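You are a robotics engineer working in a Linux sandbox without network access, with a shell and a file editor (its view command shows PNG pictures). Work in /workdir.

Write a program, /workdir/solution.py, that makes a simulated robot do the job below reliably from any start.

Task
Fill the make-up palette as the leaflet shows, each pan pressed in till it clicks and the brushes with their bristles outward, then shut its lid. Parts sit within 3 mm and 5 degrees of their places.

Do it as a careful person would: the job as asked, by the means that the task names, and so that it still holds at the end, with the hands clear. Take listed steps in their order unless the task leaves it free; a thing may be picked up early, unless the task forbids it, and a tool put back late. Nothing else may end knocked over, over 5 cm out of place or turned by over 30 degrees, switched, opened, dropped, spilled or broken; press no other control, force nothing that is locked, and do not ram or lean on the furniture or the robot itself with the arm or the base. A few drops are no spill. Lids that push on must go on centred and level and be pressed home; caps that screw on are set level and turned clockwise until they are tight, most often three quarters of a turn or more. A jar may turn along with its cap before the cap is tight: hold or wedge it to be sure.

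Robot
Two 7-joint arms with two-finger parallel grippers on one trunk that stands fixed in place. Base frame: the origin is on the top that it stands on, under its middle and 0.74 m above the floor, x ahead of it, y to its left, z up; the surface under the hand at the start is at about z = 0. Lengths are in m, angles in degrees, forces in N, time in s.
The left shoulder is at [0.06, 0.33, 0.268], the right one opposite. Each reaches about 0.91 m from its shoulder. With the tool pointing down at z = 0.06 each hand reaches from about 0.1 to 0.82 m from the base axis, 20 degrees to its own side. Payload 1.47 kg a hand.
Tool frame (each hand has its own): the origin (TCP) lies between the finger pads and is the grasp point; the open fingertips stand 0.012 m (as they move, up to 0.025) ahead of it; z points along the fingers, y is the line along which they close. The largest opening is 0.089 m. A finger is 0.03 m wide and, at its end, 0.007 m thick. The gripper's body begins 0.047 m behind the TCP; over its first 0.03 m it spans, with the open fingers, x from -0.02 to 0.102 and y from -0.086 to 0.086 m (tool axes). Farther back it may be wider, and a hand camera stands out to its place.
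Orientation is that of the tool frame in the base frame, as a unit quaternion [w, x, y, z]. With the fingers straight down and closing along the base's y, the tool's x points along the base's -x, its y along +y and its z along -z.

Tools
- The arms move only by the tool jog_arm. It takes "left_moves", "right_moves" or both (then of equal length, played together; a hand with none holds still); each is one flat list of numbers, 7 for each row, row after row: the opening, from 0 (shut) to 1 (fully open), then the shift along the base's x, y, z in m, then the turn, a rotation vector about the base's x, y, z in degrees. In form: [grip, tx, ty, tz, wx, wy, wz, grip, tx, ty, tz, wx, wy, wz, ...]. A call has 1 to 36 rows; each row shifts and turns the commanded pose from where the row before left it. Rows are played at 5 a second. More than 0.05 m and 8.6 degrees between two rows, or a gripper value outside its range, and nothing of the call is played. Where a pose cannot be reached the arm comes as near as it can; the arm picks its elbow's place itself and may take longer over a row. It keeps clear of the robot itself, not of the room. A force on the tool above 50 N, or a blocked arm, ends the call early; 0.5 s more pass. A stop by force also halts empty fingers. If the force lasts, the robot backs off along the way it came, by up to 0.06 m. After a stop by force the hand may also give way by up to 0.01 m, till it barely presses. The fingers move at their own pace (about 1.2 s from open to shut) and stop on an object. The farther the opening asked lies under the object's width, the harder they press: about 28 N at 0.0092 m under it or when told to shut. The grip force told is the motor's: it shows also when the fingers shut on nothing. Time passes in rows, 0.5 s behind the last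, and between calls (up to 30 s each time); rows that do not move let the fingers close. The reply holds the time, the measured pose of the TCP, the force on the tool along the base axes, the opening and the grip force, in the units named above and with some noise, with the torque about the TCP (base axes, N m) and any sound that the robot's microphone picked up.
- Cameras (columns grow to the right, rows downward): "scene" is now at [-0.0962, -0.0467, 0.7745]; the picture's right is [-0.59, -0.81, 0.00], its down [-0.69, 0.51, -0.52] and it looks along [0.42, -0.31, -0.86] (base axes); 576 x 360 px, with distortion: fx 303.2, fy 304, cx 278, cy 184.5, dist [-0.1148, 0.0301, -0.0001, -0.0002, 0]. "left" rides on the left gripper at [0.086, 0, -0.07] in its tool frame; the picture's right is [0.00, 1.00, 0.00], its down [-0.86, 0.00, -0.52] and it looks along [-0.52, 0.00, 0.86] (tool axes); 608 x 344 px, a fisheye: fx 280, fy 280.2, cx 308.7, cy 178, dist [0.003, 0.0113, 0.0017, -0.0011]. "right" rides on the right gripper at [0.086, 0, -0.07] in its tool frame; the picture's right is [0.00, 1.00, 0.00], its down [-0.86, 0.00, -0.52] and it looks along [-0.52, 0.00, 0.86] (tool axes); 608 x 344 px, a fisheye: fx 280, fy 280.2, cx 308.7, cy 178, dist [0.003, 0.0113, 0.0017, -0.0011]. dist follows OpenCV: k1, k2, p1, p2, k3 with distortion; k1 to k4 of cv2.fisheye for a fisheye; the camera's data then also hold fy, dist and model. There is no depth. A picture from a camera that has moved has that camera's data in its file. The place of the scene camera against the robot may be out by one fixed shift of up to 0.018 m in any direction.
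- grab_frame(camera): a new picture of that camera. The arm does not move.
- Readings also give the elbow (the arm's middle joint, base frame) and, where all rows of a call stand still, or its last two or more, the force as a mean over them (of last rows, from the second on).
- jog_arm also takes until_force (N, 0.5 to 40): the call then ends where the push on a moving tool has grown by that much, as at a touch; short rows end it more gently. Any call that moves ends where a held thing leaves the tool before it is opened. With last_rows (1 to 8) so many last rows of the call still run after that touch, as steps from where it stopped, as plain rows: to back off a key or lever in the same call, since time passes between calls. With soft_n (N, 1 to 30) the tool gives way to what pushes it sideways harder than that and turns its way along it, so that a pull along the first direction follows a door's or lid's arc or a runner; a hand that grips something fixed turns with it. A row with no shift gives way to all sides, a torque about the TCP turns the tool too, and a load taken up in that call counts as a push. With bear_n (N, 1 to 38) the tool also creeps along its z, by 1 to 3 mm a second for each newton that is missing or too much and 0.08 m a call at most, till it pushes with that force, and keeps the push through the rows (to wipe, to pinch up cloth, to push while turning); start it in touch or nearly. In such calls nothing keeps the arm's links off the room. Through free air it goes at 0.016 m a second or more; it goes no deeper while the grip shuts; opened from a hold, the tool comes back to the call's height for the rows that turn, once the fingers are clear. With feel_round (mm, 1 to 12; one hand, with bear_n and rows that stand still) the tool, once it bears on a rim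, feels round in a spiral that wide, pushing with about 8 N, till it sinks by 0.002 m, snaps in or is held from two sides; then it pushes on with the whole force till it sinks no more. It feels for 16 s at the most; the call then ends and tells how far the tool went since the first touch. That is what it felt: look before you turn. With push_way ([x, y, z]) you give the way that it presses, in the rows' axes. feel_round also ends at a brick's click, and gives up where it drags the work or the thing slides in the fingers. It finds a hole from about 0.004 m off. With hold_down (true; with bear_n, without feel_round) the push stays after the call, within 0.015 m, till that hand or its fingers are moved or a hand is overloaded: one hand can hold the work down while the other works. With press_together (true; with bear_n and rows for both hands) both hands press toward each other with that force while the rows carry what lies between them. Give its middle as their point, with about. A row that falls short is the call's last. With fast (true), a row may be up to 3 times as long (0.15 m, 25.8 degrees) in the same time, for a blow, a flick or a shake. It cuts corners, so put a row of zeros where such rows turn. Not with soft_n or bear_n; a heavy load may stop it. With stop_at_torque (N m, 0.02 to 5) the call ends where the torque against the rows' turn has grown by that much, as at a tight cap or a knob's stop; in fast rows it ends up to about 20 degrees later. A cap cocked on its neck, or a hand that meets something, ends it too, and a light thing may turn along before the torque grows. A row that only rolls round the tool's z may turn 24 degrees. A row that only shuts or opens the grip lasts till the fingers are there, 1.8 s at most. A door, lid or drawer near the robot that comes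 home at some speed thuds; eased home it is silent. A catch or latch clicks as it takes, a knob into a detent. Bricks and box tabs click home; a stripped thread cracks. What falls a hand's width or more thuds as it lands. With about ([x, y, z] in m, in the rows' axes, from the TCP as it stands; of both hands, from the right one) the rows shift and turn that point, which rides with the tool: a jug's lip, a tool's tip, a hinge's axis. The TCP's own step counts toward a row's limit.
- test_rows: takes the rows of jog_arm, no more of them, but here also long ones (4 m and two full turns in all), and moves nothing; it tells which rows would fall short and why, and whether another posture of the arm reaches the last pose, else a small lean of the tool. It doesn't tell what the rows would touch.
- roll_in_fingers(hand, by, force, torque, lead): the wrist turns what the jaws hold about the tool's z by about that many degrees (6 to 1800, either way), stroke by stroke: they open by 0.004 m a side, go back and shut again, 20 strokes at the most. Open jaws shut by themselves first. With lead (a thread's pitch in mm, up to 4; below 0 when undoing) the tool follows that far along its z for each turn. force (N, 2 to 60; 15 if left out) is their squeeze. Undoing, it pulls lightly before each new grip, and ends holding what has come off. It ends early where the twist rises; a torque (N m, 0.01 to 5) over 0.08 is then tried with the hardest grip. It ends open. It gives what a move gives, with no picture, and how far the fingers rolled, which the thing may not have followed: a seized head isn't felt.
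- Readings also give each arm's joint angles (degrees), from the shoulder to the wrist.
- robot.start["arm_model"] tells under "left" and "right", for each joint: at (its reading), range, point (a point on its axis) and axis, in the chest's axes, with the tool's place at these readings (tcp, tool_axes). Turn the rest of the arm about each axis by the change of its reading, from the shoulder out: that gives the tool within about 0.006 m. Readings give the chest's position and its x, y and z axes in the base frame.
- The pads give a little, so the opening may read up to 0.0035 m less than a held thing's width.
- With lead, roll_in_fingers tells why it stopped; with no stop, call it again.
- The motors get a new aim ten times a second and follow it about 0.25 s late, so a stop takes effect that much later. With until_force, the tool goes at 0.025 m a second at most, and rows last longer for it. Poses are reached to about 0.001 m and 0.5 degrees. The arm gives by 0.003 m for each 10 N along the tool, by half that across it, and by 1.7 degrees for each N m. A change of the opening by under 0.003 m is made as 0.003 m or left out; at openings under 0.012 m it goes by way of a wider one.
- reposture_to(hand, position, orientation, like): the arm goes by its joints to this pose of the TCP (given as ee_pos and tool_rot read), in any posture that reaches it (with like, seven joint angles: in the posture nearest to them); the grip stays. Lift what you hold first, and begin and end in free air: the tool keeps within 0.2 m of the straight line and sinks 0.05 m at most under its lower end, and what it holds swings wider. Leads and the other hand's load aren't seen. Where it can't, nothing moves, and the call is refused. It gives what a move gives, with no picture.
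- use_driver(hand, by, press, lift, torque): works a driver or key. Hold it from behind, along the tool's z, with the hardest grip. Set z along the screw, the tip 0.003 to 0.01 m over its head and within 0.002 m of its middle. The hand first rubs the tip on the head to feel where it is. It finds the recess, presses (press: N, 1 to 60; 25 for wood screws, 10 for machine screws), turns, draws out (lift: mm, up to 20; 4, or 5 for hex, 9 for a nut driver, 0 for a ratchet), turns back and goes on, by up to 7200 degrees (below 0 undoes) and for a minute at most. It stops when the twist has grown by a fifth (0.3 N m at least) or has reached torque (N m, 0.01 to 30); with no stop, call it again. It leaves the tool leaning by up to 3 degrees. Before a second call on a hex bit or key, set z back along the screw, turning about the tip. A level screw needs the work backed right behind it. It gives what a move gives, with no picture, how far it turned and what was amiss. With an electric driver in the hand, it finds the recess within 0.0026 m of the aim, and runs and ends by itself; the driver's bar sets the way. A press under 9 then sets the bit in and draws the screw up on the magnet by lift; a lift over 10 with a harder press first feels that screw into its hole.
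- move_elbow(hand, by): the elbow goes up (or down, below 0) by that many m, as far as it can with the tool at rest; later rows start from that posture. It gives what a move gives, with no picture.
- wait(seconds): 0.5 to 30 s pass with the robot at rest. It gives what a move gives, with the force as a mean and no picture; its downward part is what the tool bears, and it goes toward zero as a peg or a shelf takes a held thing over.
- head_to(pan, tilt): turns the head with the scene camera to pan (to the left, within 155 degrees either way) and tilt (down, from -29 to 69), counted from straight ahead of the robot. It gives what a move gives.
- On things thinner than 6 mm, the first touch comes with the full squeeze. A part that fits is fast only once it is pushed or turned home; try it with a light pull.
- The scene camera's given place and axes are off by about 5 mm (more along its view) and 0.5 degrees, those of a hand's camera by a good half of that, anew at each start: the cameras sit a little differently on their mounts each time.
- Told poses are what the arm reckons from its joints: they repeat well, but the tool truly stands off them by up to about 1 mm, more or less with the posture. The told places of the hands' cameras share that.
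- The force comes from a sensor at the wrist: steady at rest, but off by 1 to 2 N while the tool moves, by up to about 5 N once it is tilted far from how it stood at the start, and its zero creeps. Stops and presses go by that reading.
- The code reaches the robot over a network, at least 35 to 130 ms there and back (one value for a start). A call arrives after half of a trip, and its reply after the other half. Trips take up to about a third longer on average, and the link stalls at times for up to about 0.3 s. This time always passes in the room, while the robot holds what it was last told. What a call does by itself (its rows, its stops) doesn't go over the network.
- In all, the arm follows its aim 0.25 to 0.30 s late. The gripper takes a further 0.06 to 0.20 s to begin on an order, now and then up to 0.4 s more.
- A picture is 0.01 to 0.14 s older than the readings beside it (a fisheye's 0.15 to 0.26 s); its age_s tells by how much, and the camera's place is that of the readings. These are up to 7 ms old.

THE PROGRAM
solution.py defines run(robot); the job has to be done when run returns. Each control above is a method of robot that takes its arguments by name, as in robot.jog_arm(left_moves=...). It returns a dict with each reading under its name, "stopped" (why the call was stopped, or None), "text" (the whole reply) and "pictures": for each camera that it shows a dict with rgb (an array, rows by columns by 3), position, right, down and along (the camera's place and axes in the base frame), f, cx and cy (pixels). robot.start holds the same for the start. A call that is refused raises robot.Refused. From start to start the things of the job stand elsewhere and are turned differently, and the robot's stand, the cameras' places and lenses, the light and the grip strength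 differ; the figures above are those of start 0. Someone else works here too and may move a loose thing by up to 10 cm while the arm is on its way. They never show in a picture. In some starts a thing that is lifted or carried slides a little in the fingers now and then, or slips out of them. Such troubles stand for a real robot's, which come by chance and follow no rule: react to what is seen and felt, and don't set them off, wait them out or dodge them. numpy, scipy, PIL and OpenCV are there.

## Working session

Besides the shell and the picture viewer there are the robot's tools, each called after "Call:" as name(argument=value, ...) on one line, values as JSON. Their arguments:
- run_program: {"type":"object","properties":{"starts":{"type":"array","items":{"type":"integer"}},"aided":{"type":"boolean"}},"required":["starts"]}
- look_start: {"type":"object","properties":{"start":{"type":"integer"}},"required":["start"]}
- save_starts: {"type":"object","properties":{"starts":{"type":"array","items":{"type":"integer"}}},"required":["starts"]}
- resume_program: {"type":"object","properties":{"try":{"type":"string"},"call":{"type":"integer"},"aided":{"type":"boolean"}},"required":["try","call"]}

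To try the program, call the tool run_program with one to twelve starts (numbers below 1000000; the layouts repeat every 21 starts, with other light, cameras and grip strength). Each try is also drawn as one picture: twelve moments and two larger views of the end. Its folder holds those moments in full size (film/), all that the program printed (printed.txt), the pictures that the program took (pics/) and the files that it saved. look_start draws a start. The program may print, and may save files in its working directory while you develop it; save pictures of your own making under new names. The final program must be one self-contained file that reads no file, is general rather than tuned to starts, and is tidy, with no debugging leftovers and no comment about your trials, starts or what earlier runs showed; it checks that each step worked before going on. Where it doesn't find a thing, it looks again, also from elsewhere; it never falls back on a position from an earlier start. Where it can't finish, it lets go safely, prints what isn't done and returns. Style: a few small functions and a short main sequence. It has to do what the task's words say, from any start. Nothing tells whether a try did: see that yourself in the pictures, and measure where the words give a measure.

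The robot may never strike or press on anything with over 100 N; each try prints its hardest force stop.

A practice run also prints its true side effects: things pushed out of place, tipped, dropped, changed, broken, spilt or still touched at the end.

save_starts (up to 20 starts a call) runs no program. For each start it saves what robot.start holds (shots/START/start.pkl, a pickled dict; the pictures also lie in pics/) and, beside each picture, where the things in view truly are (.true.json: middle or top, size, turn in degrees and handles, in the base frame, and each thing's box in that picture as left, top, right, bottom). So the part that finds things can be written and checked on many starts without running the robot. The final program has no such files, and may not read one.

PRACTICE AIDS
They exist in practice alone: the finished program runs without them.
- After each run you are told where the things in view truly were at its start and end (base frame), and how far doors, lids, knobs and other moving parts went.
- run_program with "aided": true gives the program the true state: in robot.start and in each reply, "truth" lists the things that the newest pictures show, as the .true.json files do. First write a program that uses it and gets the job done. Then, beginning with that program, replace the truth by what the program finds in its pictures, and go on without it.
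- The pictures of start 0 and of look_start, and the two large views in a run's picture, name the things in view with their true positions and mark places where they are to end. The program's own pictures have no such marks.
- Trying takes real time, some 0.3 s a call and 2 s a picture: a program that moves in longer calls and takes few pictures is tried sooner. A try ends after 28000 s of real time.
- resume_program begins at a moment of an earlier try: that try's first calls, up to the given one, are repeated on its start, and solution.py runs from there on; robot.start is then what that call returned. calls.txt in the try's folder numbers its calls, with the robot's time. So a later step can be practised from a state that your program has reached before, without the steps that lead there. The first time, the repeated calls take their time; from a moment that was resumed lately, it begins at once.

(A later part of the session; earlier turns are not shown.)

```bash
cd /workdir && cat src/d_arm.py src/e_view.py dev.py
```

```text
# ---------------------------------------------------------------- moving

def hops(hand, a, b):
    """Cut a straight joint move into pieces in which the tool stays near a straight line."""
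    for count in itertools.count(int(abs(b - a)[:6].max() / 1.4) + 1):
        tcp = link_frames(hand, np.linspace(a, b, 8 * count + 1))[0][:, 7]
        pieces = [tcp[i:i + 9] for i in range(0, 8 * count, 8)]
        if all(np.linalg.norm(p - np.linspace(p[0], p[-1], 9), axis=1).max() < .12
               and min(p[0, 2], p[-1, 2]) - p[:, 2].min() < .025 for p in pieces):
            return np.linspace(a, b, count + 1)[1:]


class Arms:
    """Both arms: one works while the other stays parked."""

    def __init__(self, robot, world):
        self.robot, self.world, self.reading = robot, world, {}
        self.opening = {hand: MAX_OPENING for hand in HANDS}
        self.load = {hand: () for hand in HANDS}
        self.retreat = {hand: [] for hand in HANDS}
        self.held = None
        self.mount = {camera: np.zeros(6) for camera in (*HANDS, 'scene')}
        self.note(robot.start)

    def note(self, reply):
        self.reading = reply
        for hand in HANDS:
            angles = JOINT_SIGN[hand] * np.array(reply[hand + '_joint angles']) + JOINT_ZERO
            self.world.posture[hand] = np.radians(angles)
        return reply

    def pose(self, hand):
        w, *xyz = self.reading[hand + '_tool_rot']
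        return np.array(self.reading[hand + '_ee_pos']), Rotation.from_quat([*xyz, w]).as_matrix()

    def width(self, hand):
        return self.reading[hand + '_width']

    def jog(self, hand, poses=(), opening=None, step=.04, **stops):
        """Move the TCP straight through poses; with none, only the fingers move."""
        if opening is not None:
            self.opening[hand] = opening
        moves = [] if poses else [np.zeros(6)]
        for (p0, R0), (p1, R1) in itertools.pairwise([self.pose(hand), *poses]):
            turn = Rotation.from_matrix(R1 @ R0.T).as_rotvec(degrees=True)
            count = int(max(np.linalg.norm(p1 - p0) / step, np.linalg.norm(turn) / 8)) + 1
            moves += [np.r_[p1 - p0, turn] / count] * count
        rows = [float(value) for move in moves for value in (self.opening[hand] / MAX_OPENING, *move)]
        return self.note(self.robot.jog_arm(**{hand + '_moves': rows}, **stops))

    def glide(self, hand, poses, skip, **stops):
        """Jog through poses, if the whole arm stays clear on that way."""
        track = follow(hand, self.world.posture[hand][None], poses)[:, 0]
        spare = self.world.clearance(hand, track, hand_spheres(self.width(hand)), skip, self.world.posture)
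        if (spare.min(0) < (-.005, -.003, -.008, -.002, -.008)).any() or not within_range(track).all():
            self.world.shunned.append(track[-1])
            raise Failed(f'the way of the {hand} arm is not clear {spare.min(0).round(3)}')
        return self.jog(hand, poses, **stops)

    def back_off(self, hand):
        """Go back the way that the hand has come down."""
        poses, self.retreat[hand] = self.retreat[hand], []
        height = self.pose(hand)[0][2]
        poses = [pose for pose in poses[:-1] if pose[0][2] > height] + poses[-1:]
        if poses:
            self.jog(hand, poses)

    def hop(self, hand, q, pose):
        x, y, z, w = Rotation.from_matrix(pose[1]).as_quat()
        like = (np.degrees(q) - JOINT_ZERO) * JOINT_SIGN[hand]
        try:
            reply = self.note(self.robot.reposture_to(hand=hand, position=pose[0].tolist(),
                                                      orientation=[w, x, y, z], like=like.tolist()))
        except self.robot.Refused:
            return False
        if reply['stopped']:
            raise Failed(reply['stopped'])
        origins = link_frames(hand, [q, self.world.posture[hand]])[0]
        return abs(origins[0] - origins[1]).max() < .04 and abs(self.world.posture[hand] - q).max() < .6

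    def travel(self, hand, goal):
        """Go by the joints to a posture, around everything known; plan anew where the arm strays or refuses."""
        gripper = np.vstack([hand_spheres(self.width(hand)), *self.load[hand]])
        for _ in range(3):
            path = self.world.route(hand, goal, gripper)
            if path is not None and all(self.hop(hand, q, tool_pose(hand, q))
                                        for a, b in zip(path, path[1:]) for q in hops(hand, a, b)):
                return
        self.world.shunned.append(goal)
        raise Failed(f'the {hand} arm found no way')

    def park(self, hand):
        if abs(self.world.posture[hand] - PARK[hand])[:6].max() > .15:
            self.travel(hand, np.r_[PARK[hand][:6], self.world.posture[hand][6]])

    def go(self, hand, goal, opening=None):
        """Park the other arm and travel."""
        self.park(HANDS[hand == 'left'])
        if opening is not None and opening < self.width(hand) - .002:
            self.jog(hand, opening=opening)
        self.travel(hand, goal)
        if opening is not None and opening > self.width(hand) + .002:
            self.jog(hand, opening=opening)

    def look(self, camera):
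        return View(self.robot.grab_frame(camera=camera)['pictures'][camera], self.mount[camera])


# ---------------------------------------------------------------- pictures

LEAFLET_SLOPE = 3.0
CAMERA_AT = np.array([.086, 0, -.07])
# Logarithms of red, green and blue to lightness, saturation and hue; the wood's grain leaves the hue alone.
TONE = np.float32([(.3, .5, .2), (.45, .44, -.89), (.89, -1.34, .45)])


class View:
    """A picture as tones against the table's wood; mount corrects its camera's place, screens are spheres before it."""

    def __init__(self, picture, mount=np.zeros(6), screens=()):
        self.picture, self.mount, self.screens = picture, mount, list(screens)
        self.told = np.array([picture[axis] for axis in ('right', 'down', 'along')]).T
        self.rgb = cv2.GaussianBlur(np.float32(picture['rgb']), (0, 0), .7)
        tone = np.log(self.rgb + 8) @ TONE.T
        smooth, lit = cv2.GaussianBlur(tone, (0, 0), 1.3), self.rgb[..., 0] > 45
        warm = smooth[lit & (smooth[..., 1] > .14)]
        counts, *edges = np.histogram2d(warm[:, 1], warm[:, 2], 50, ((.1, .6), (-.25, .25)), weights=warm[:, 1] ** 2)
        peak = np.unravel_index(ndimage.gaussian_filter(counts, 1.5).argmax(), counts.shape)
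        usual = np.median(warm[np.hypot(warm[:, 1] - edges[0][peak[0]], warm[:, 2] - edges[1][peak[1]]) < .06], 0)
        self.tone, smooth = tone - usual, smooth - usual
        self.level = float(np.exp(usual[0]))
        self.wood = np.uint8(lit & (smooth[..., 0] > -.7) & (abs(smooth[..., 1]) < .17) & (abs(smooth[..., 2]) < .035))

    @property
    def position(self):
        return self.picture['position'] + self.told @ self.mount[:3]

    def project(self, points):
        lens = self.picture
        x, y, z = np.moveaxis((points - self.position) @ self.told @ rot(self.mount[3:]), -1, 0)
        k, radius = lens['dist'], np.hypot(x, y) + 1e-9
        angle = np.arctan2(radius, z)
        if lens['model'] == 'fisheye':
            bent = angle * np.polyval([*k[::-1], 1], np.minimum(angle, 1.5) ** 2)
        else:
            slope = np.tan(np.minimum(angle, 1.1))
            bent = slope * np.polyval([k[4], k[1], k[0], 1], slope ** 2)
        return np.stack([lens['cx'] + lens['f'] * bent * x / radius, lens['cy'] + lens['fy'] * bent * y / radius], -1)

    def covers(self, pixels):
        return ((pixels > 1) & (pixels < np.array(self.wood.shape[::-1]) - 2)).all(-1)

    def hides(self, points, screens=()):
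        """Which points lie behind the gripper, or behind further spheres."""
        spheres = np.reshape([*self.screens, *screens], (-1, 4))
        centres = spheres[:, :3] - self.position
        along = unit(points - self.position) @ centres.T
        return (((centres ** 2).sum(1) - along ** 2 < (1.25 * spheres[:, 3] + .002) ** 2) & (along > 0)).any(1)

    def sample(self, image, points):
        return pixels_at(image, self.project(points))


def pixels_at(image, pixels):
    """The image at fractional pixels; zero outside it."""
    values = cv2.remap(image, np.float32(pixels).reshape(len(pixels), -1, 2), None, cv2.INTER_LINEAR)
    return values.reshape(pixels.shape[:-1] + image.shape[2:])


def find_wall(views, needed):
    """The y of the wall on the right: the farthest line that so many views show as the end of the wood."""
    table, ends = grid(np.array([-.08, -1.1, 0]), .004, (170, 200, 1))[:, :, 0], []
    for view in views:
        wood = ndimage.binary_opening(view.sample(view.wood, table), np.ones((5, 5)))
        if wood.any():
            ends.append(np.percentile(table[0, wood[wood.any(1)].argmax(1), 1], 10))
    if len(ends) < needed:
        raise Failed('the table is not in view')
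    return sorted(ends)[needed - 1]


def find_heights(views):
    """How high things may stand: all is free from the lowest point up through which the table has been seen."""
    voxels, free = grid(GRID_CORNER, GRID_STEP, GRID_SHAPE), np.zeros(GRID_SHAPE, bool)
    for view in views:
        inside = view.sample(cv2.distanceTransform(view.wood, cv2.DIST_L2, 3), voxels)
        margin = .007 if view.picture['model'] == 'fisheye' else .03
        free |= inside > np.maximum(margin * view.picture['f'] / np.linalg.norm(voxels - view.position, axis=-1), 4)
    heights = ndimage.grey_closing(np.where(free.any(2), free.argmax(2), GRID_SHAPE[2]) * GRID_STEP, 2)
    leaflets = ndimage.binary_dilation(ndimage.binary_opening(heights > .3, np.ones((9, 15))), iterations=8)
    for row in range(1, len(heights)):
        slope = np.where(leaflets[row] & (heights[row - 1] < .3), LEAFLET_SLOPE * GRID_STEP, np.inf)
        heights[row] = np.minimum(heights[row], heights[row - 1] + slope)
    return heights


# ---- development wrapper: logs only
import pickle, time, traceback, builtins
STATE = {'arms': None, 'n': 0, 'truth': {}}
def DEBUG(*a):
    arms = STATE['arms']
    with open('log.txt', 'a') as f: builtins.print('%6.1f' % (arms.reading['clock'] if arms else 0), *a, file=f)
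def print(*a):
    DEBUG('PRINT', *a); STATE.setdefault('prints', []).append(' '.join(map(str, a)))
def _extra(r):
    return {k: v for k, v in r.items() if not k.startswith(('left_', 'right_', 'chest', 'head', 'text', 'truth', 'pictures', 'clock', 'right joints', 'left joints', 'arm_model')) and v is not None and 'so far' not in k}
def _deg(q): return np.round(np.degrees(q)).astype(int).tolist()
def _things(T):
    out = {}
    for t in T or []:
        n = t['name']
        if 'size' not in t: continue
        yaw = np.radians(t.get('yaw', 0)); foot = np.array([*t['centre'][:2], t['foot_top_z'][0]]); k = n.split()[0]
        if n == 'make-up palette': out['palette'] = Thing('palette', 'palette', foot, yaw)
        elif n.endswith('eye brush'): out[k + ' brush'] = Thing(k + ' brush', 'brush', foot, yaw)
        elif k in LEAFLET and n.endswith(' pan'): out[k] = Thing(k, LEAFLET[k][0], foot, yaw)
    return out
def ERR(thing):
    t = STATE['truth'].get(thing.name)
    if t is None: return 'no truth'
    period = {'square': np.pi / 2, 'round': 1e-6}.get(thing.shape, 2 * np.pi)
    return 'err %s %.1f' % (np.round((thing.foot - t.foot) * 1e3, 1), np.degrees(wrap(thing.yaw - t.yaw, period)))
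_init = Arms.__init__
def _new_init(self, robot, world):
    _init(self, _Robot(robot), world); STATE['arms'] = self
class _Robot:
    def __init__(self, robot): self.r = robot
    def __getattr__(self, name):
        f = getattr(self.r, name)
        if name in ('Refused', 'start'): return f
        def g(**k):
            try: return f(**k)
            except self.r.Refused as e:
                STATE['refusal'] = str(e); DEBUG('REFUSED', name, str(e)[:300]); raise
        return g
Arms.__init__ = _new_init
def _look(self, camera):
    r = self.robot.grab_frame(camera=camera); p = r['pictures'][camera]; STATE['n'] += 1
    STATE['truth'] = _things(r.get('truth')); STATE.setdefault('all', {}).update(STATE['truth'])
    who = traceback.extract_stack(limit=2)[0].name
    w = self.world
    pickle.dump((p, {k: v for k, v in self.reading.items() if k not in ('pictures', 'truth', 'arm_model')}, r.get('truth'),
                 dict(mount=self.mount[camera], wall=w.wall, lid=w.lid, fitted=list(w.fitted), palette=w.palette and (w.palette.foot, w.palette.yaw),
                      parts={n: (t.foot, t.yaw) for n, t in w.parts.items()})), open('p%03d_%s_%s.pkl' % (STATE['n'], who, camera), 'wb'))
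    DEBUG('look', STATE['n'], who, camera)
    return View(p, self.mount[camera])
Arms.look = _look
_hop = Arms.hop
def _new_hop(self, hand, q, pose):
    t0 = self.reading['clock']; res = 'exc'
    try:
        res = _hop(self, hand, q, pose); return res
    except Failed as e:
        res = str(e); raise
    finally:
        q1 = self.world.posture[hand]
        if abs(q1 - q).max() > .2: DEBUG('  strayed to', _deg(q1), STATE.pop('refusal', ''))
        DEBUG('  hop', hand, _deg(q), np.round(pose[0], 3), 'dev', int(abs(np.degrees(q1 - q)).max()), 'T %.1f' % (self.reading['clock'] - t0), res, 'w', self.width(hand), _extra(self.reading) or '')
Arms.hop = _new_hop
_jog = Arms.jog
def _new_jog(self, hand, poses=(), opening=None, *a, **k):
    r = _jog(self, hand, poses, opening, *a, **k)
    DEBUG('  jog', hand, len(poses), opening and round(opening, 4), k, 'p', r[hand + '_ee_pos'], 'off', np.round((self.pose(hand)[0] - poses[-1][0]) * 1e3, 1) if len(poses) else '', 'F', r[hand + '_force'], 'w', r[hand + '_width'], _extra(r) or '')
    return r
Arms.jog = _new_jog
def _traced(name, after=None):
    f = globals().get(name)
    if f is None: return
    def g(*a, **k):
        r = f(*a, **k)
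        if after: after(r, *a, **k)
        return r
    globals()[name] = g
def _after_survey(r, arms):
    w = arms.world; STATE['truth'] = STATE.get('all', {})
    DEBUG('survey wall', round(w.wall, 3), 'palette', ERR(w.palette), 'parts', len(w.parts), {n: ERR(p) for n, p in w.parts.items()}, 'mount', {h: np.round(m, 4).tolist() for h, m in arms.mount.items()})
    pickle.dump((w.heights, w.wall), open('heights.pkl', 'wb'))
_traced('survey', _after_survey)
_traced('sight', lambda r, *a, **k: DEBUG('sight', r.name, np.round(r.foot, 4), ERR(r)))
_traced('check_palette', lambda r, *a, **k: DEBUG('palette', np.round(r.foot, 4), round(np.degrees(r.yaw), 2), ERR(r)))
_traced('in_hand', lambda r, *a, **k: r and DEBUG('in_hand', ERR(r)))
_run = run
def run(robot):
    t0 = time.time()
    try:
        _run(robot)
    except Exception:
        DEBUG(traceback.format_exc()); builtins.print(traceback.format_exc()[-700:])
    P = STATE.get('prints', ['']); builtins.print(len(P) - 1, 'mishaps;', P[-1][:200])
    builtins.print('real', round(time.time() - t0), 'clock', STATE['arms'].reading['clock'], 'pics', STATE['n'])
```

```bash
cd /workdir && cat src/f_find.py src/f_parts.py src/g_plan.py
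```

```text
# ---------------------------------------------------------------- finding the palette

MOUNT_DOUBT = np.array([.002, .002, .004, .005, .005, .005])
BLOOM = -.15


def rectangle(half, spacing):
    """Points along a rectangle's sides and the outward direction at each."""
    points, outward = [], []
    for way, side in itertools.product((0, 1), (-1, 1)):
        length = half[1 - way] - spacing
        for along in np.linspace(-length, length, int(2 * length / spacing) + 1):
            outward.append(side * (X, Y)[way])
            points.append(outward[-1] * half[way] + along * (Y, X)[way])
    return np.array(points), np.array(outward)


def seek_edges(view, points, ways, reach, clear):
    """The first clear edge in the picture, going each way across each point: pixels, normals and contrast."""
    pixels = view.project(points)
    normals = unit(view.project(points + 1e-3 * np.cross(Z, ways)) - pixels) @ [[0, 1], [-1, 0]]
    spans = ((view.project(points + reach * ways) - pixels) * normals).sum(1, keepdims=True) + 1
    steps = np.arange(-1, 1.001, .25 / np.ceil(spans.max() + 1)) * np.ceil(spans.max() + 1)
    profile = pixels_at(view.rgb, pixels[:, None] + steps[:, None] * normals[:, None])
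    change = np.linalg.norm(profile[:, 8:] - profile[:, :-8], axis=2) / view.level
    peaks = change * (change == ndimage.maximum_filter1d(change, 7)) * (abs(steps[4:-4]) < spans - .25)
    first = (peaks >= clear * peaks.max(1, keepdims=True)).argmax(1)
    contrast = peaks[np.arange(len(first)), first]
    weight = np.maximum(change - .75 * contrast[:, None], 1e-9) * (abs(np.arange(change.shape[1]) - first[:, None]) < 5)
    pixels = pixels + (weight @ steps[4:-4] / weight.sum(1))[:, None] * normals
    return pixels, normals, contrast * view.covers(pixels + 3 * normals) * view.covers(pixels - 3 * normals)


def soften(errors, scale):
    """Errors for a fit in which the far-off ones count little."""
    return scale * np.arcsinh(errors / scale)


def palette_edges(view, palette, fitted, reach):
    """Points of the deck's outline and of the fitted parts in the palette's frame, and where the view shows them."""
    points, outward = rectangle(PALETTE_SIZE / 2, .003)
    points[:, 2] = PALETTE_SIZE[2]
    to_camera = (view.position - palette.foot) @ rot_z(palette.yaw) - points
    screens = [sphere for name in fitted for sphere in place_of(name, palette).spheres()]
    seen = ((to_camera * outward).sum(1) < .4 * to_camera[:, 2]) & ~view.hides(palette.at(points), screens)
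    lines = [(points[seen], outward[seen], .3)]
    for name in fitted:
        place = place_of(name, replace(palette, foot=np.zeros(3), yaw=0))
        points, outward = face_outline(place.shape)
        seen = ~view.hides(palette.at(place.at(points)))
        lines.append((place.at(points)[seen], outward[seen] @ rot_z(place.yaw).T, .5))
    points, outward, clear = (np.concatenate(column) for column in zip(*((p, o, [c] * len(p)) for p, o, c in lines)))
    pixels, normals, contrast = seek_edges(view, palette.at(points), outward @ rot_z(palette.yaw).T, reach, clear[:, None])
    return [values[contrast > FAINT] for values in (points, outward, pixels, normals)]


def fit_palette(views, palette, fitted=(), reaches=(.006, .003, .0015), calibrate=False):
    """The palette's pose that suits its edges in the views, and the share of them that agree, in the worse direction.

    With calibrate, the views, all of one camera, get that camera's true mount. Without, the height is left a
    little free, which takes up what is amiss in the camera's."""
    def moved(values):
        return replace(palette, foot=np.r_[values[:2], 0 if calibrate else values[3]], yaw=values[2])

    def errors(values):
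        for view in views * calibrate:
            view.mount = values[3:]
        return np.concatenate([((view.project(moved(values).at(points)) - pixels) * normals).sum(1) - BLOOM
                               for view, (points, _, pixels, normals) in zip(views, edges)])

    values = np.r_[palette.foot[:2], palette.yaw, views[0].mount if calibrate else 0]
    for reach in reaches:
        edges = [palette_edges(view, moved(values), fitted, reach) for view in views]
        values = least_squares(lambda v: np.r_[soften(errors(v), 150 * reach), v[3:] / (MOUNT_DOUBT if calibrate else .001)],
                               values, x_scale=.01).x
    agree, ways = abs(errors(values)) < .7, abs(np.concatenate([outward for _, outward, _, _ in edges])[:, :2])
    return moved(values), (agree @ ways / (ways.sum(0) + 8)).min()


def spot_palette(views, wall):
    """The palette roughly: a dark rectangle of its size in the wood; its hinge may be on either side."""
    step = .004
    table = grid(np.array([-.05, wall, PALETTE_SIZE[2] / 2]), step, (170, 300, 1))[:, :, 0]
    wood = np.any([view.sample(view.wood, table) for view in views], 0)
    dark = np.any([view.sample(view.tone, table)[..., 0] < -.5 for view in views], 0) & ~wood
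    patch, found = grid(np.array([-.16, -.16, 0]), step, (81, 81, 1))[:, :, 0], []
    for yaw in np.radians(np.arange(0, 180, 3)):
        beyond = np.concatenate([side * (patch @ rot_z(yaw))[..., :2] - PALETTE_SIZE[:2] / 2 for side in (-1, 1)], 2)
        strips = [(beyond.argmax(2) == side) & (abs(beyond.max(2) - .009) < .005) for side in range(4)]
        score = cv2.filter2D(np.float32(dark), -1, mean_over(beyond.max(2) < 0)) ** 6
        score *= np.prod([cv2.filter2D(np.float32(wood), -1, mean_over(strip)) for strip in strips], 0)
        found.append((score.max(), yaw, table.reshape(-1, 3)[score.argmax()]))
    score, yaw, middle = max(found, key=lambda best: best[0])
    if score < .15:
        raise Failed('the palette is not in view')
    return Thing('palette', 'palette', middle * (1, 1, 0), yaw)


def mean_over(mask):
    return np.float32(mask / mask.sum())


def hinge_signs(views, palette):
    """How well the golden knuckles show where the hinge should be, and the wood paler behind the lid."""
    hinge, axes = lid_frame(palette, LID_OPEN)
    knuckles = palette.at(HINGE + np.outer([-.08, -.07, -.06, .06, .07, .08], X))
    plate = hinge + grid(np.array([-.1, -.12, LID_DEPTH]), .01, (21, 11, 1))[:, :, 0] @ axes.T
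    behind = [view.sample(view.tone, plate)[view.sample(view.wood, plate) > 0, 1] for view in views]
    return np.mean([view.sample(view.tone, knuckles)[:, 1] for view in views]) - 2 * np.concatenate([[0], *behind]).mean()


# ---------------------------------------------------------------- finding the parts

FAINT = .04
GREY = np.array([0, -.33, -.01])
TONES = {'champagne': (.34, -.15, -.02), 'gilt': (-.07, .49, -.18), 'copper': (-.24, .49, .27),
         'cocoa': (-.69, -.02, .19), 'plum': (-.5, -.65, .65), 'petal': (.12, -.23, .44),
         'frost': (.47, -.34, -.02), 'slate': (-.3, -.37, -.01), 'moss': (-.33, .13, -.58),
         'lagoon': (-.32, -.77, -.91), 'navy': (-.62, -.94, .08), 'poppy': (-.54, .09, .94),
         'pink brush': (.13, -.22, .27), 'white brush': (.4, -.27, -.01)}
# The face of one colour on top of each shape: its size, its middle along the part, and how much of its box it fills.
FACES = {'square': ((.0285, .0285), 0, 1), 'round': ((.0405, .0405), 0, .785), 'brush': ((.0675, .0097), -.0163, 1)}


def colour_misfit(name, tone):
    """How ill a tone suits a part, allowing for the clear lid, which greys what lies behind it."""
    colour, clear = np.array(TONES[name]) - GREY, np.linspace(.35, 1.1, 16)[:, None]
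    doubt = np.array([.1, .04, .025]) + .1 * abs(colour)
    return ((((tone - GREY - clear * colour) / doubt) ** 2).sum(1) + (3 * (1 - clear[:, 0])) ** 2).min()


def patches(view, corner, step, shape):
    """Patches of even colour at the height of the parts' tops: shape, misfit, middle and direction of each."""
    tone = view.sample(view.tone, grid(corner, step, (*shape, 1))[:, :, 0])
    finder = cv2.MSER_create(5, int(3e-4 / step ** 2), int(1.7e-3 / step ** 2), .6, 0)
    for channel, gain in enumerate((100, 130, 130)):
        for region in finder.detectRegions(np.uint8(np.clip(128 + gain * tone[..., channel], 0, 255)))[0]:
            middle, sides, angle = cv2.minAreaRect(np.ascontiguousarray(region[:, ::-1]))
            size = (np.sort(sides)[::-1] + .5) * step
            for kind, (face, _, fill) in FACES.items():
                misfit = (((size - face) / (.002 + .04 * np.array(face))) ** 2).sum()
                misfit += ((len(region) * step ** 2 / size.prod() - fill) / .1) ** 2
                if misfit < 12:
                    yaw = np.radians(angle + 90 * (sides[1] > sides[0]))
                    yield kind, misfit, corner + step * np.r_[region.mean(0)[::-1], 0], yaw


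def face_outline(shape):
    """Points round a part's top face, in its frame, and the outward direction at each."""
    face, offset, _ = FACES[shape]
    if shape == 'round':
        outward = rot_z(np.linspace(0, 2 * np.pi, 48, endpoint=False)) @ X
        points = outward * face[0] / 2
    else:
        points, outward = rectangle(np.array(face) / 2, .002)
    return points + (offset, 0, SIZES[shape][2]), outward


def fit_face(view, part):
    """The part moved so that its top face suits the view, and the share of that outline that shows."""
    points, outward = face_outline(part.shape)
    scale = view.picture['f'] / np.linalg.norm(view.position - part.foot)

    def moved(values):
        return replace(part, foot=part.foot + (*values[:2], 0), yaw=part.yaw + values[2])

    def misfit(values):
        errors = ((view.project(moved(values).at(points)) - pixels) * normals).sum(1) + values[3] * 100
        return np.r_[soften(errors, .5) * (contrast > FAINT), values[2:] / (1, .003)]

    values = np.zeros(4)
    for reach in (.003, .0015):
        guess = moved(values)
        pixels, normals, contrast = seek_edges(view, guess.at(points), outward @ rot_z(guess.yaw).T, reach, .5)
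        values = least_squares(misfit, values, x_scale=.01).x
    return moved(values), ((abs(misfit(values)[:-2]) < soften(.6 + .0003 * scale, .5)) & (contrast > FAINT)).mean()


def bristles(view, middle, yaw):
    """How much the line beyond a brush handle's end stands out from what lies on both sides of it."""
    lines = grid(np.array([.037, -.011, -.003]), np.array([.002, .011, 0]), (13, 3, 1))[:, :, 0]
    left, line, right = view.sample(view.tone, middle + lines @ rot_z(yaw).T).swapaxes(0, 1)
    return np.minimum(abs(line - left).sum(1), abs(line - right).sum(1)).mean()


def spot_parts(view, wall):
    """What a view may show: (worth, part) for each patch and each part that it resembles."""
    spots, taken = [], []
    around = rot_z(np.linspace(0, 2 * np.pi, 36)) @ X
    for shape, misfit, middle, yaw in sorted(patches(view, np.array([-.1, wall, .011]), .00125, (580, 920)),
                                             key=lambda patch: patch[1]):
        if any(np.linalg.norm(middle - other) < .015 for other in taken):
            continue
        face, offset, _ = FACES[shape]
        ring = middle + (around * np.r_[np.array(face) * .7 + .012, 0]) @ rot_z(yaw).T
        inner = middle + (around * np.r_[np.array(face) * .25, 0]) @ rot_z(yaw).T
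        wood = view.sample(view.wood, ring) > 0
        if wood.mean() < .45 or not view.covers(view.project(ring)).mean() > .8:
            continue
        tone = np.median(view.sample(view.tone, inner), 0) - np.median(view.sample(view.tone, ring)[wood, 0]) * X
        if shape == 'brush':
            yaw += np.pi * (bristles(view, middle, yaw) < bristles(view, middle, yaw + np.pi))
        misfits = {name: colour_misfit(name, tone) for name in LEAFLET if LEAFLET[name][0] == shape}
        if min(misfits.values()) > 20:
            continue
        part, share = fit_face(view, Thing('', shape, middle * (1, 1, 0) - offset * rot_z(yaw)[:, 0], yaw))
        if share > .55:
            taken.append(middle)
            nearness = min(view.position[2] / np.linalg.norm(view.position - part.foot) ** 2, 4)
            spots += [(nearness * share ** 2 * np.exp(-misfit / 6), replace(part, name=name))
                      for name, misfit in misfits.items() if misfit < 20]
    return spots


def name_parts(spots, names):
    """Each of the named parts that the spots show, where the views agree best."""
    found = {}
    votes = [(sum(w for w, other in spots if other.name == part.name and np.linalg.norm(other.foot - part.foot) < .02)
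              + worth, part) for worth, part in spots if part.name in names]
    for vote, part in sorted(votes, key=lambda pair: -pair[0]):
        if vote > .5 and part.name not in found and all(np.linalg.norm(part.foot - other.foot) > .018 for other in found.values()):
            found[part.name] = part
    return found


# ---------------------------------------------------------------- choosing how to take hold

PLACING_LEANS = np.radians([0, 15, -15, 30, 45])
FETCHING_LEANS = np.radians([0, 15, -15, 30, -30, 45, 55, 65])
GRIP_HEIGHT = .0055
PLAY = .008
HALF_TURNS, QUARTER_TURNS, ANY_TURNS = (np.radians(np.arange(0, 360, step)) for step in (180, 90, 15))
SQUARE_TURNS = {'square': QUARTER_TURNS, 'round': ANY_TURNS[::2], 'brush': HALF_TURNS}


@dataclass
class Grip:
    """How a hand gets at a part: the tool's turn against it, its lean, and the posture that it starts from."""
    hand: str
    turn: float
    lean: float
    cost: float
    posture: np.ndarray


def span(part, turn):
    """The part's width between fingers that are turned so against it."""
    return part.size[1] if part.shape == 'round' else abs(part.size[:2] * (np.sin(turn), np.cos(turn))).sum()


def grip_pose(part, turn, lean):
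    """The TCP's pose where the pads hold the top of the part, their patch of contact over its middle."""
    R, side, slope = tool_axes(part.yaw + turn, lean), -1 if lean < 0 else 1, np.tan(abs(lean)) + 1e-6
    offset = min((part.size[2] - GRIP_HEIGHT) * (1 / slope - slope) / 3, PAD_HALF)
    corner = part.foot + GRIP_HEIGHT * Z + side * offset * rot_z(part.yaw + turn) @ X
    return corner - R @ (-side * PAD_HALF, 0, fingertip(span(part, turn))), R


def approach(pose):
    """From where the camera has a look, along the fingers and then straight down to the pose."""
    p, R = pose
    return [(p + .015 * Z - back * R[:, 2], R) for back in (.06, .04, .02, 0)] + [pose]


def touched(part):
    """What the fingers may come close to when they hold a part."""
    return (part.name, 'palette') if part.foot[2] > .004 else (part.name,)


def grips(world, part, hand, lean, turns):
    """The ways in which a hand gets at a part, the best first."""
    found = []
    for turn in turns:
        gripper = hand_spheres(span(part, turn) + PLAY)
        way = world.reach(hand, approach(grip_pose(part, turn, lean)), gripper, touched(part))
        if way:
            found.append(Grip(hand, turn, lean, way[0] + 1.5 * abs(lean), way[1]))
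    return sorted(found, key=lambda grip: grip.cost)


def plan_fitting(world, part):
    """The best pair of grips that takes a part straight to its place, or None."""
    place, pairs = place_of(part.name, world.palette), []
    for lean in PLACING_LEANS:
        for hand in HANDS:
            takes = grips(world, part, hand, lean, SQUARE_TURNS[part.shape])
            puts = takes and grips(world, place, hand, lean, HALF_TURNS)
            pairs += [(take, put) for take in takes for put in puts if part.shape != 'brush' or take.turn == put.turn]
        pairs.sort(key=lambda pair: pair[0].cost + pair[1].cost)
        if pairs and pairs[0][0].cost + pairs[0][1].cost < 2.5 + 3 * abs(lean):
            break
    return pairs[0] if pairs else None


def plan_fetching(world, part):
    """Grips of any kind that get a part off the table, the best first."""
    found = []
    for turns in (SQUARE_TURNS[part.shape], ANY_TURNS)[:1 + (part.shape != 'brush')]:
        for lean in FETCHING_LEANS:
            found += [grip for hand in HANDS for grip in grips(world, part, hand, lean, turns)[:1]]
            if any(grip.cost < 2.5 for grip in found):
                return sorted(found, key=lambda grip: grip.cost)
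    return sorted(found, key=lambda grip: grip.cost)


def free_spots(world, name):
    """Places on the table with room round them, the roomiest near the palette first."""
    spots = grid(np.array([.14, world.wall + .12, 0]), .02, (20, 45, 1)).reshape(-1, 3)
    hinge, axes = lid_frame(world.palette, LID_OPEN)
    under_lid = world.palette.at((0, .13, 0)), rot_z(world.palette.yaw), np.array([.13, .07, .1])
    room = [box_distance(spots, box) for box in (*world.boxes([name, 'lid']), under_lid)]
    room += [np.linalg.norm(spots - foot, axis=1) - .14 for foot in (*BASE.values(), np.zeros(3))]
    room = np.minimum(np.min(room, 0), world.around(spots + .005 * Z) - .015)
    worth = np.where(room > .045, np.minimum(room, .08) - .1 * np.linalg.norm(spots - world.palette.foot, axis=1), -1)
    while worth.max() > -1:
        best = spots[worth.argmax()]
        yield best, room[worth.argmax()]
        worth[np.linalg.norm(spots - best, axis=1) < .07] = -1


def plan_setting_down(world, part, take):
    """Where the part in the hand can be set down so that it goes to its place from there, and the grip; or None."""
    lid_open = copy.copy(world)
    lid_open.lid = LID_OPEN
    options = []
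    for spot, room in itertools.islice(free_spots(world, part.name), 12):
        if room < part.size[0] / 2 + .015:
            continue
        turned = (replace(part, foot=spot, yaw=yaw - take.turn) for yaw in ANY_TURNS[::2])
        puts = [(put, there) for there in turned for put in grips(world, there, take.hand, take.lean, [take.turn])]
        for put, there in sorted(puts, key=lambda pair: pair[0].cost)[:2]:
            onward = plan_fitting(lid_open, there)
            if onward:
                options.append((put.cost - take.cost + onward[0].cost + onward[1].cost, there, put))
                break
        if options and (len(options) > 3 or options[-1][0] < 2.5):
            break
    return min(options, key=lambda option: option[0])[1:] if options else None


def pinch_pose(palette, angle, side, slant, flip):
    """The TCP's pose where a corner of the pads holds a side wall of the lid, coming from its inside."""
    hinge, axes = lid_frame(palette, angle)
    R = axes @ np.array([[0, -1, 0], [np.sin(slant), 0, np.cos(slant)], [-np.cos(slant), 0, np.sin(slant)]])
    corner = hinge + axes @ (side * .121, .025 - LID_LENGTH, .007)
    return corner - R @ (-PAD_HALF, 0, fingertip(.003)), R @ rot_z(flip)


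def pinch_poses(palette, start, end, *how):
    """Up to the lid's side wall, along with it from one angle to the other, and off it."""
    arc = [pinch_pose(palette, angle, *how) for angle in np.linspace(start, end, int(abs(end - start) / .1) + 2)]
    before, after = ((p - .035 * R[:, 2], R) for p, R in (arc[0], arc[-1]))
    return [before, *arc, after]


def push_poses(palette, start, along, yaw, lean):
    """The shut fingertips from behind the raised lid along its arc until it nearly lies on the palette."""
    R, tips = tool_axes(palette.yaw + yaw, lean), []
    for angle in np.linspace(start + .3, .15, 16):
        hinge, axes = lid_frame(palette, angle)
        tips.append(hinge + axes @ (along, .025 - LID_LENGTH, LID_DEPTH))
    return [(tip - fingertip(0) * R[:, 2], R) for tip in (tips[0] + .04 * Z, *tips)]


def best_way(world, options, opening, skip):
    """The cheapest of (extra cost, poses, key) for either hand: hand, first posture and key; or None."""
    ways = [(extra + way[0], hand, way[1], key) for extra, poses, key in options for hand in HANDS
            if (way := world.reach(hand, poses, hand_spheres(opening), skip))]
    return min(ways, key=lambda way: way[0])[1:] if ways else None
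```

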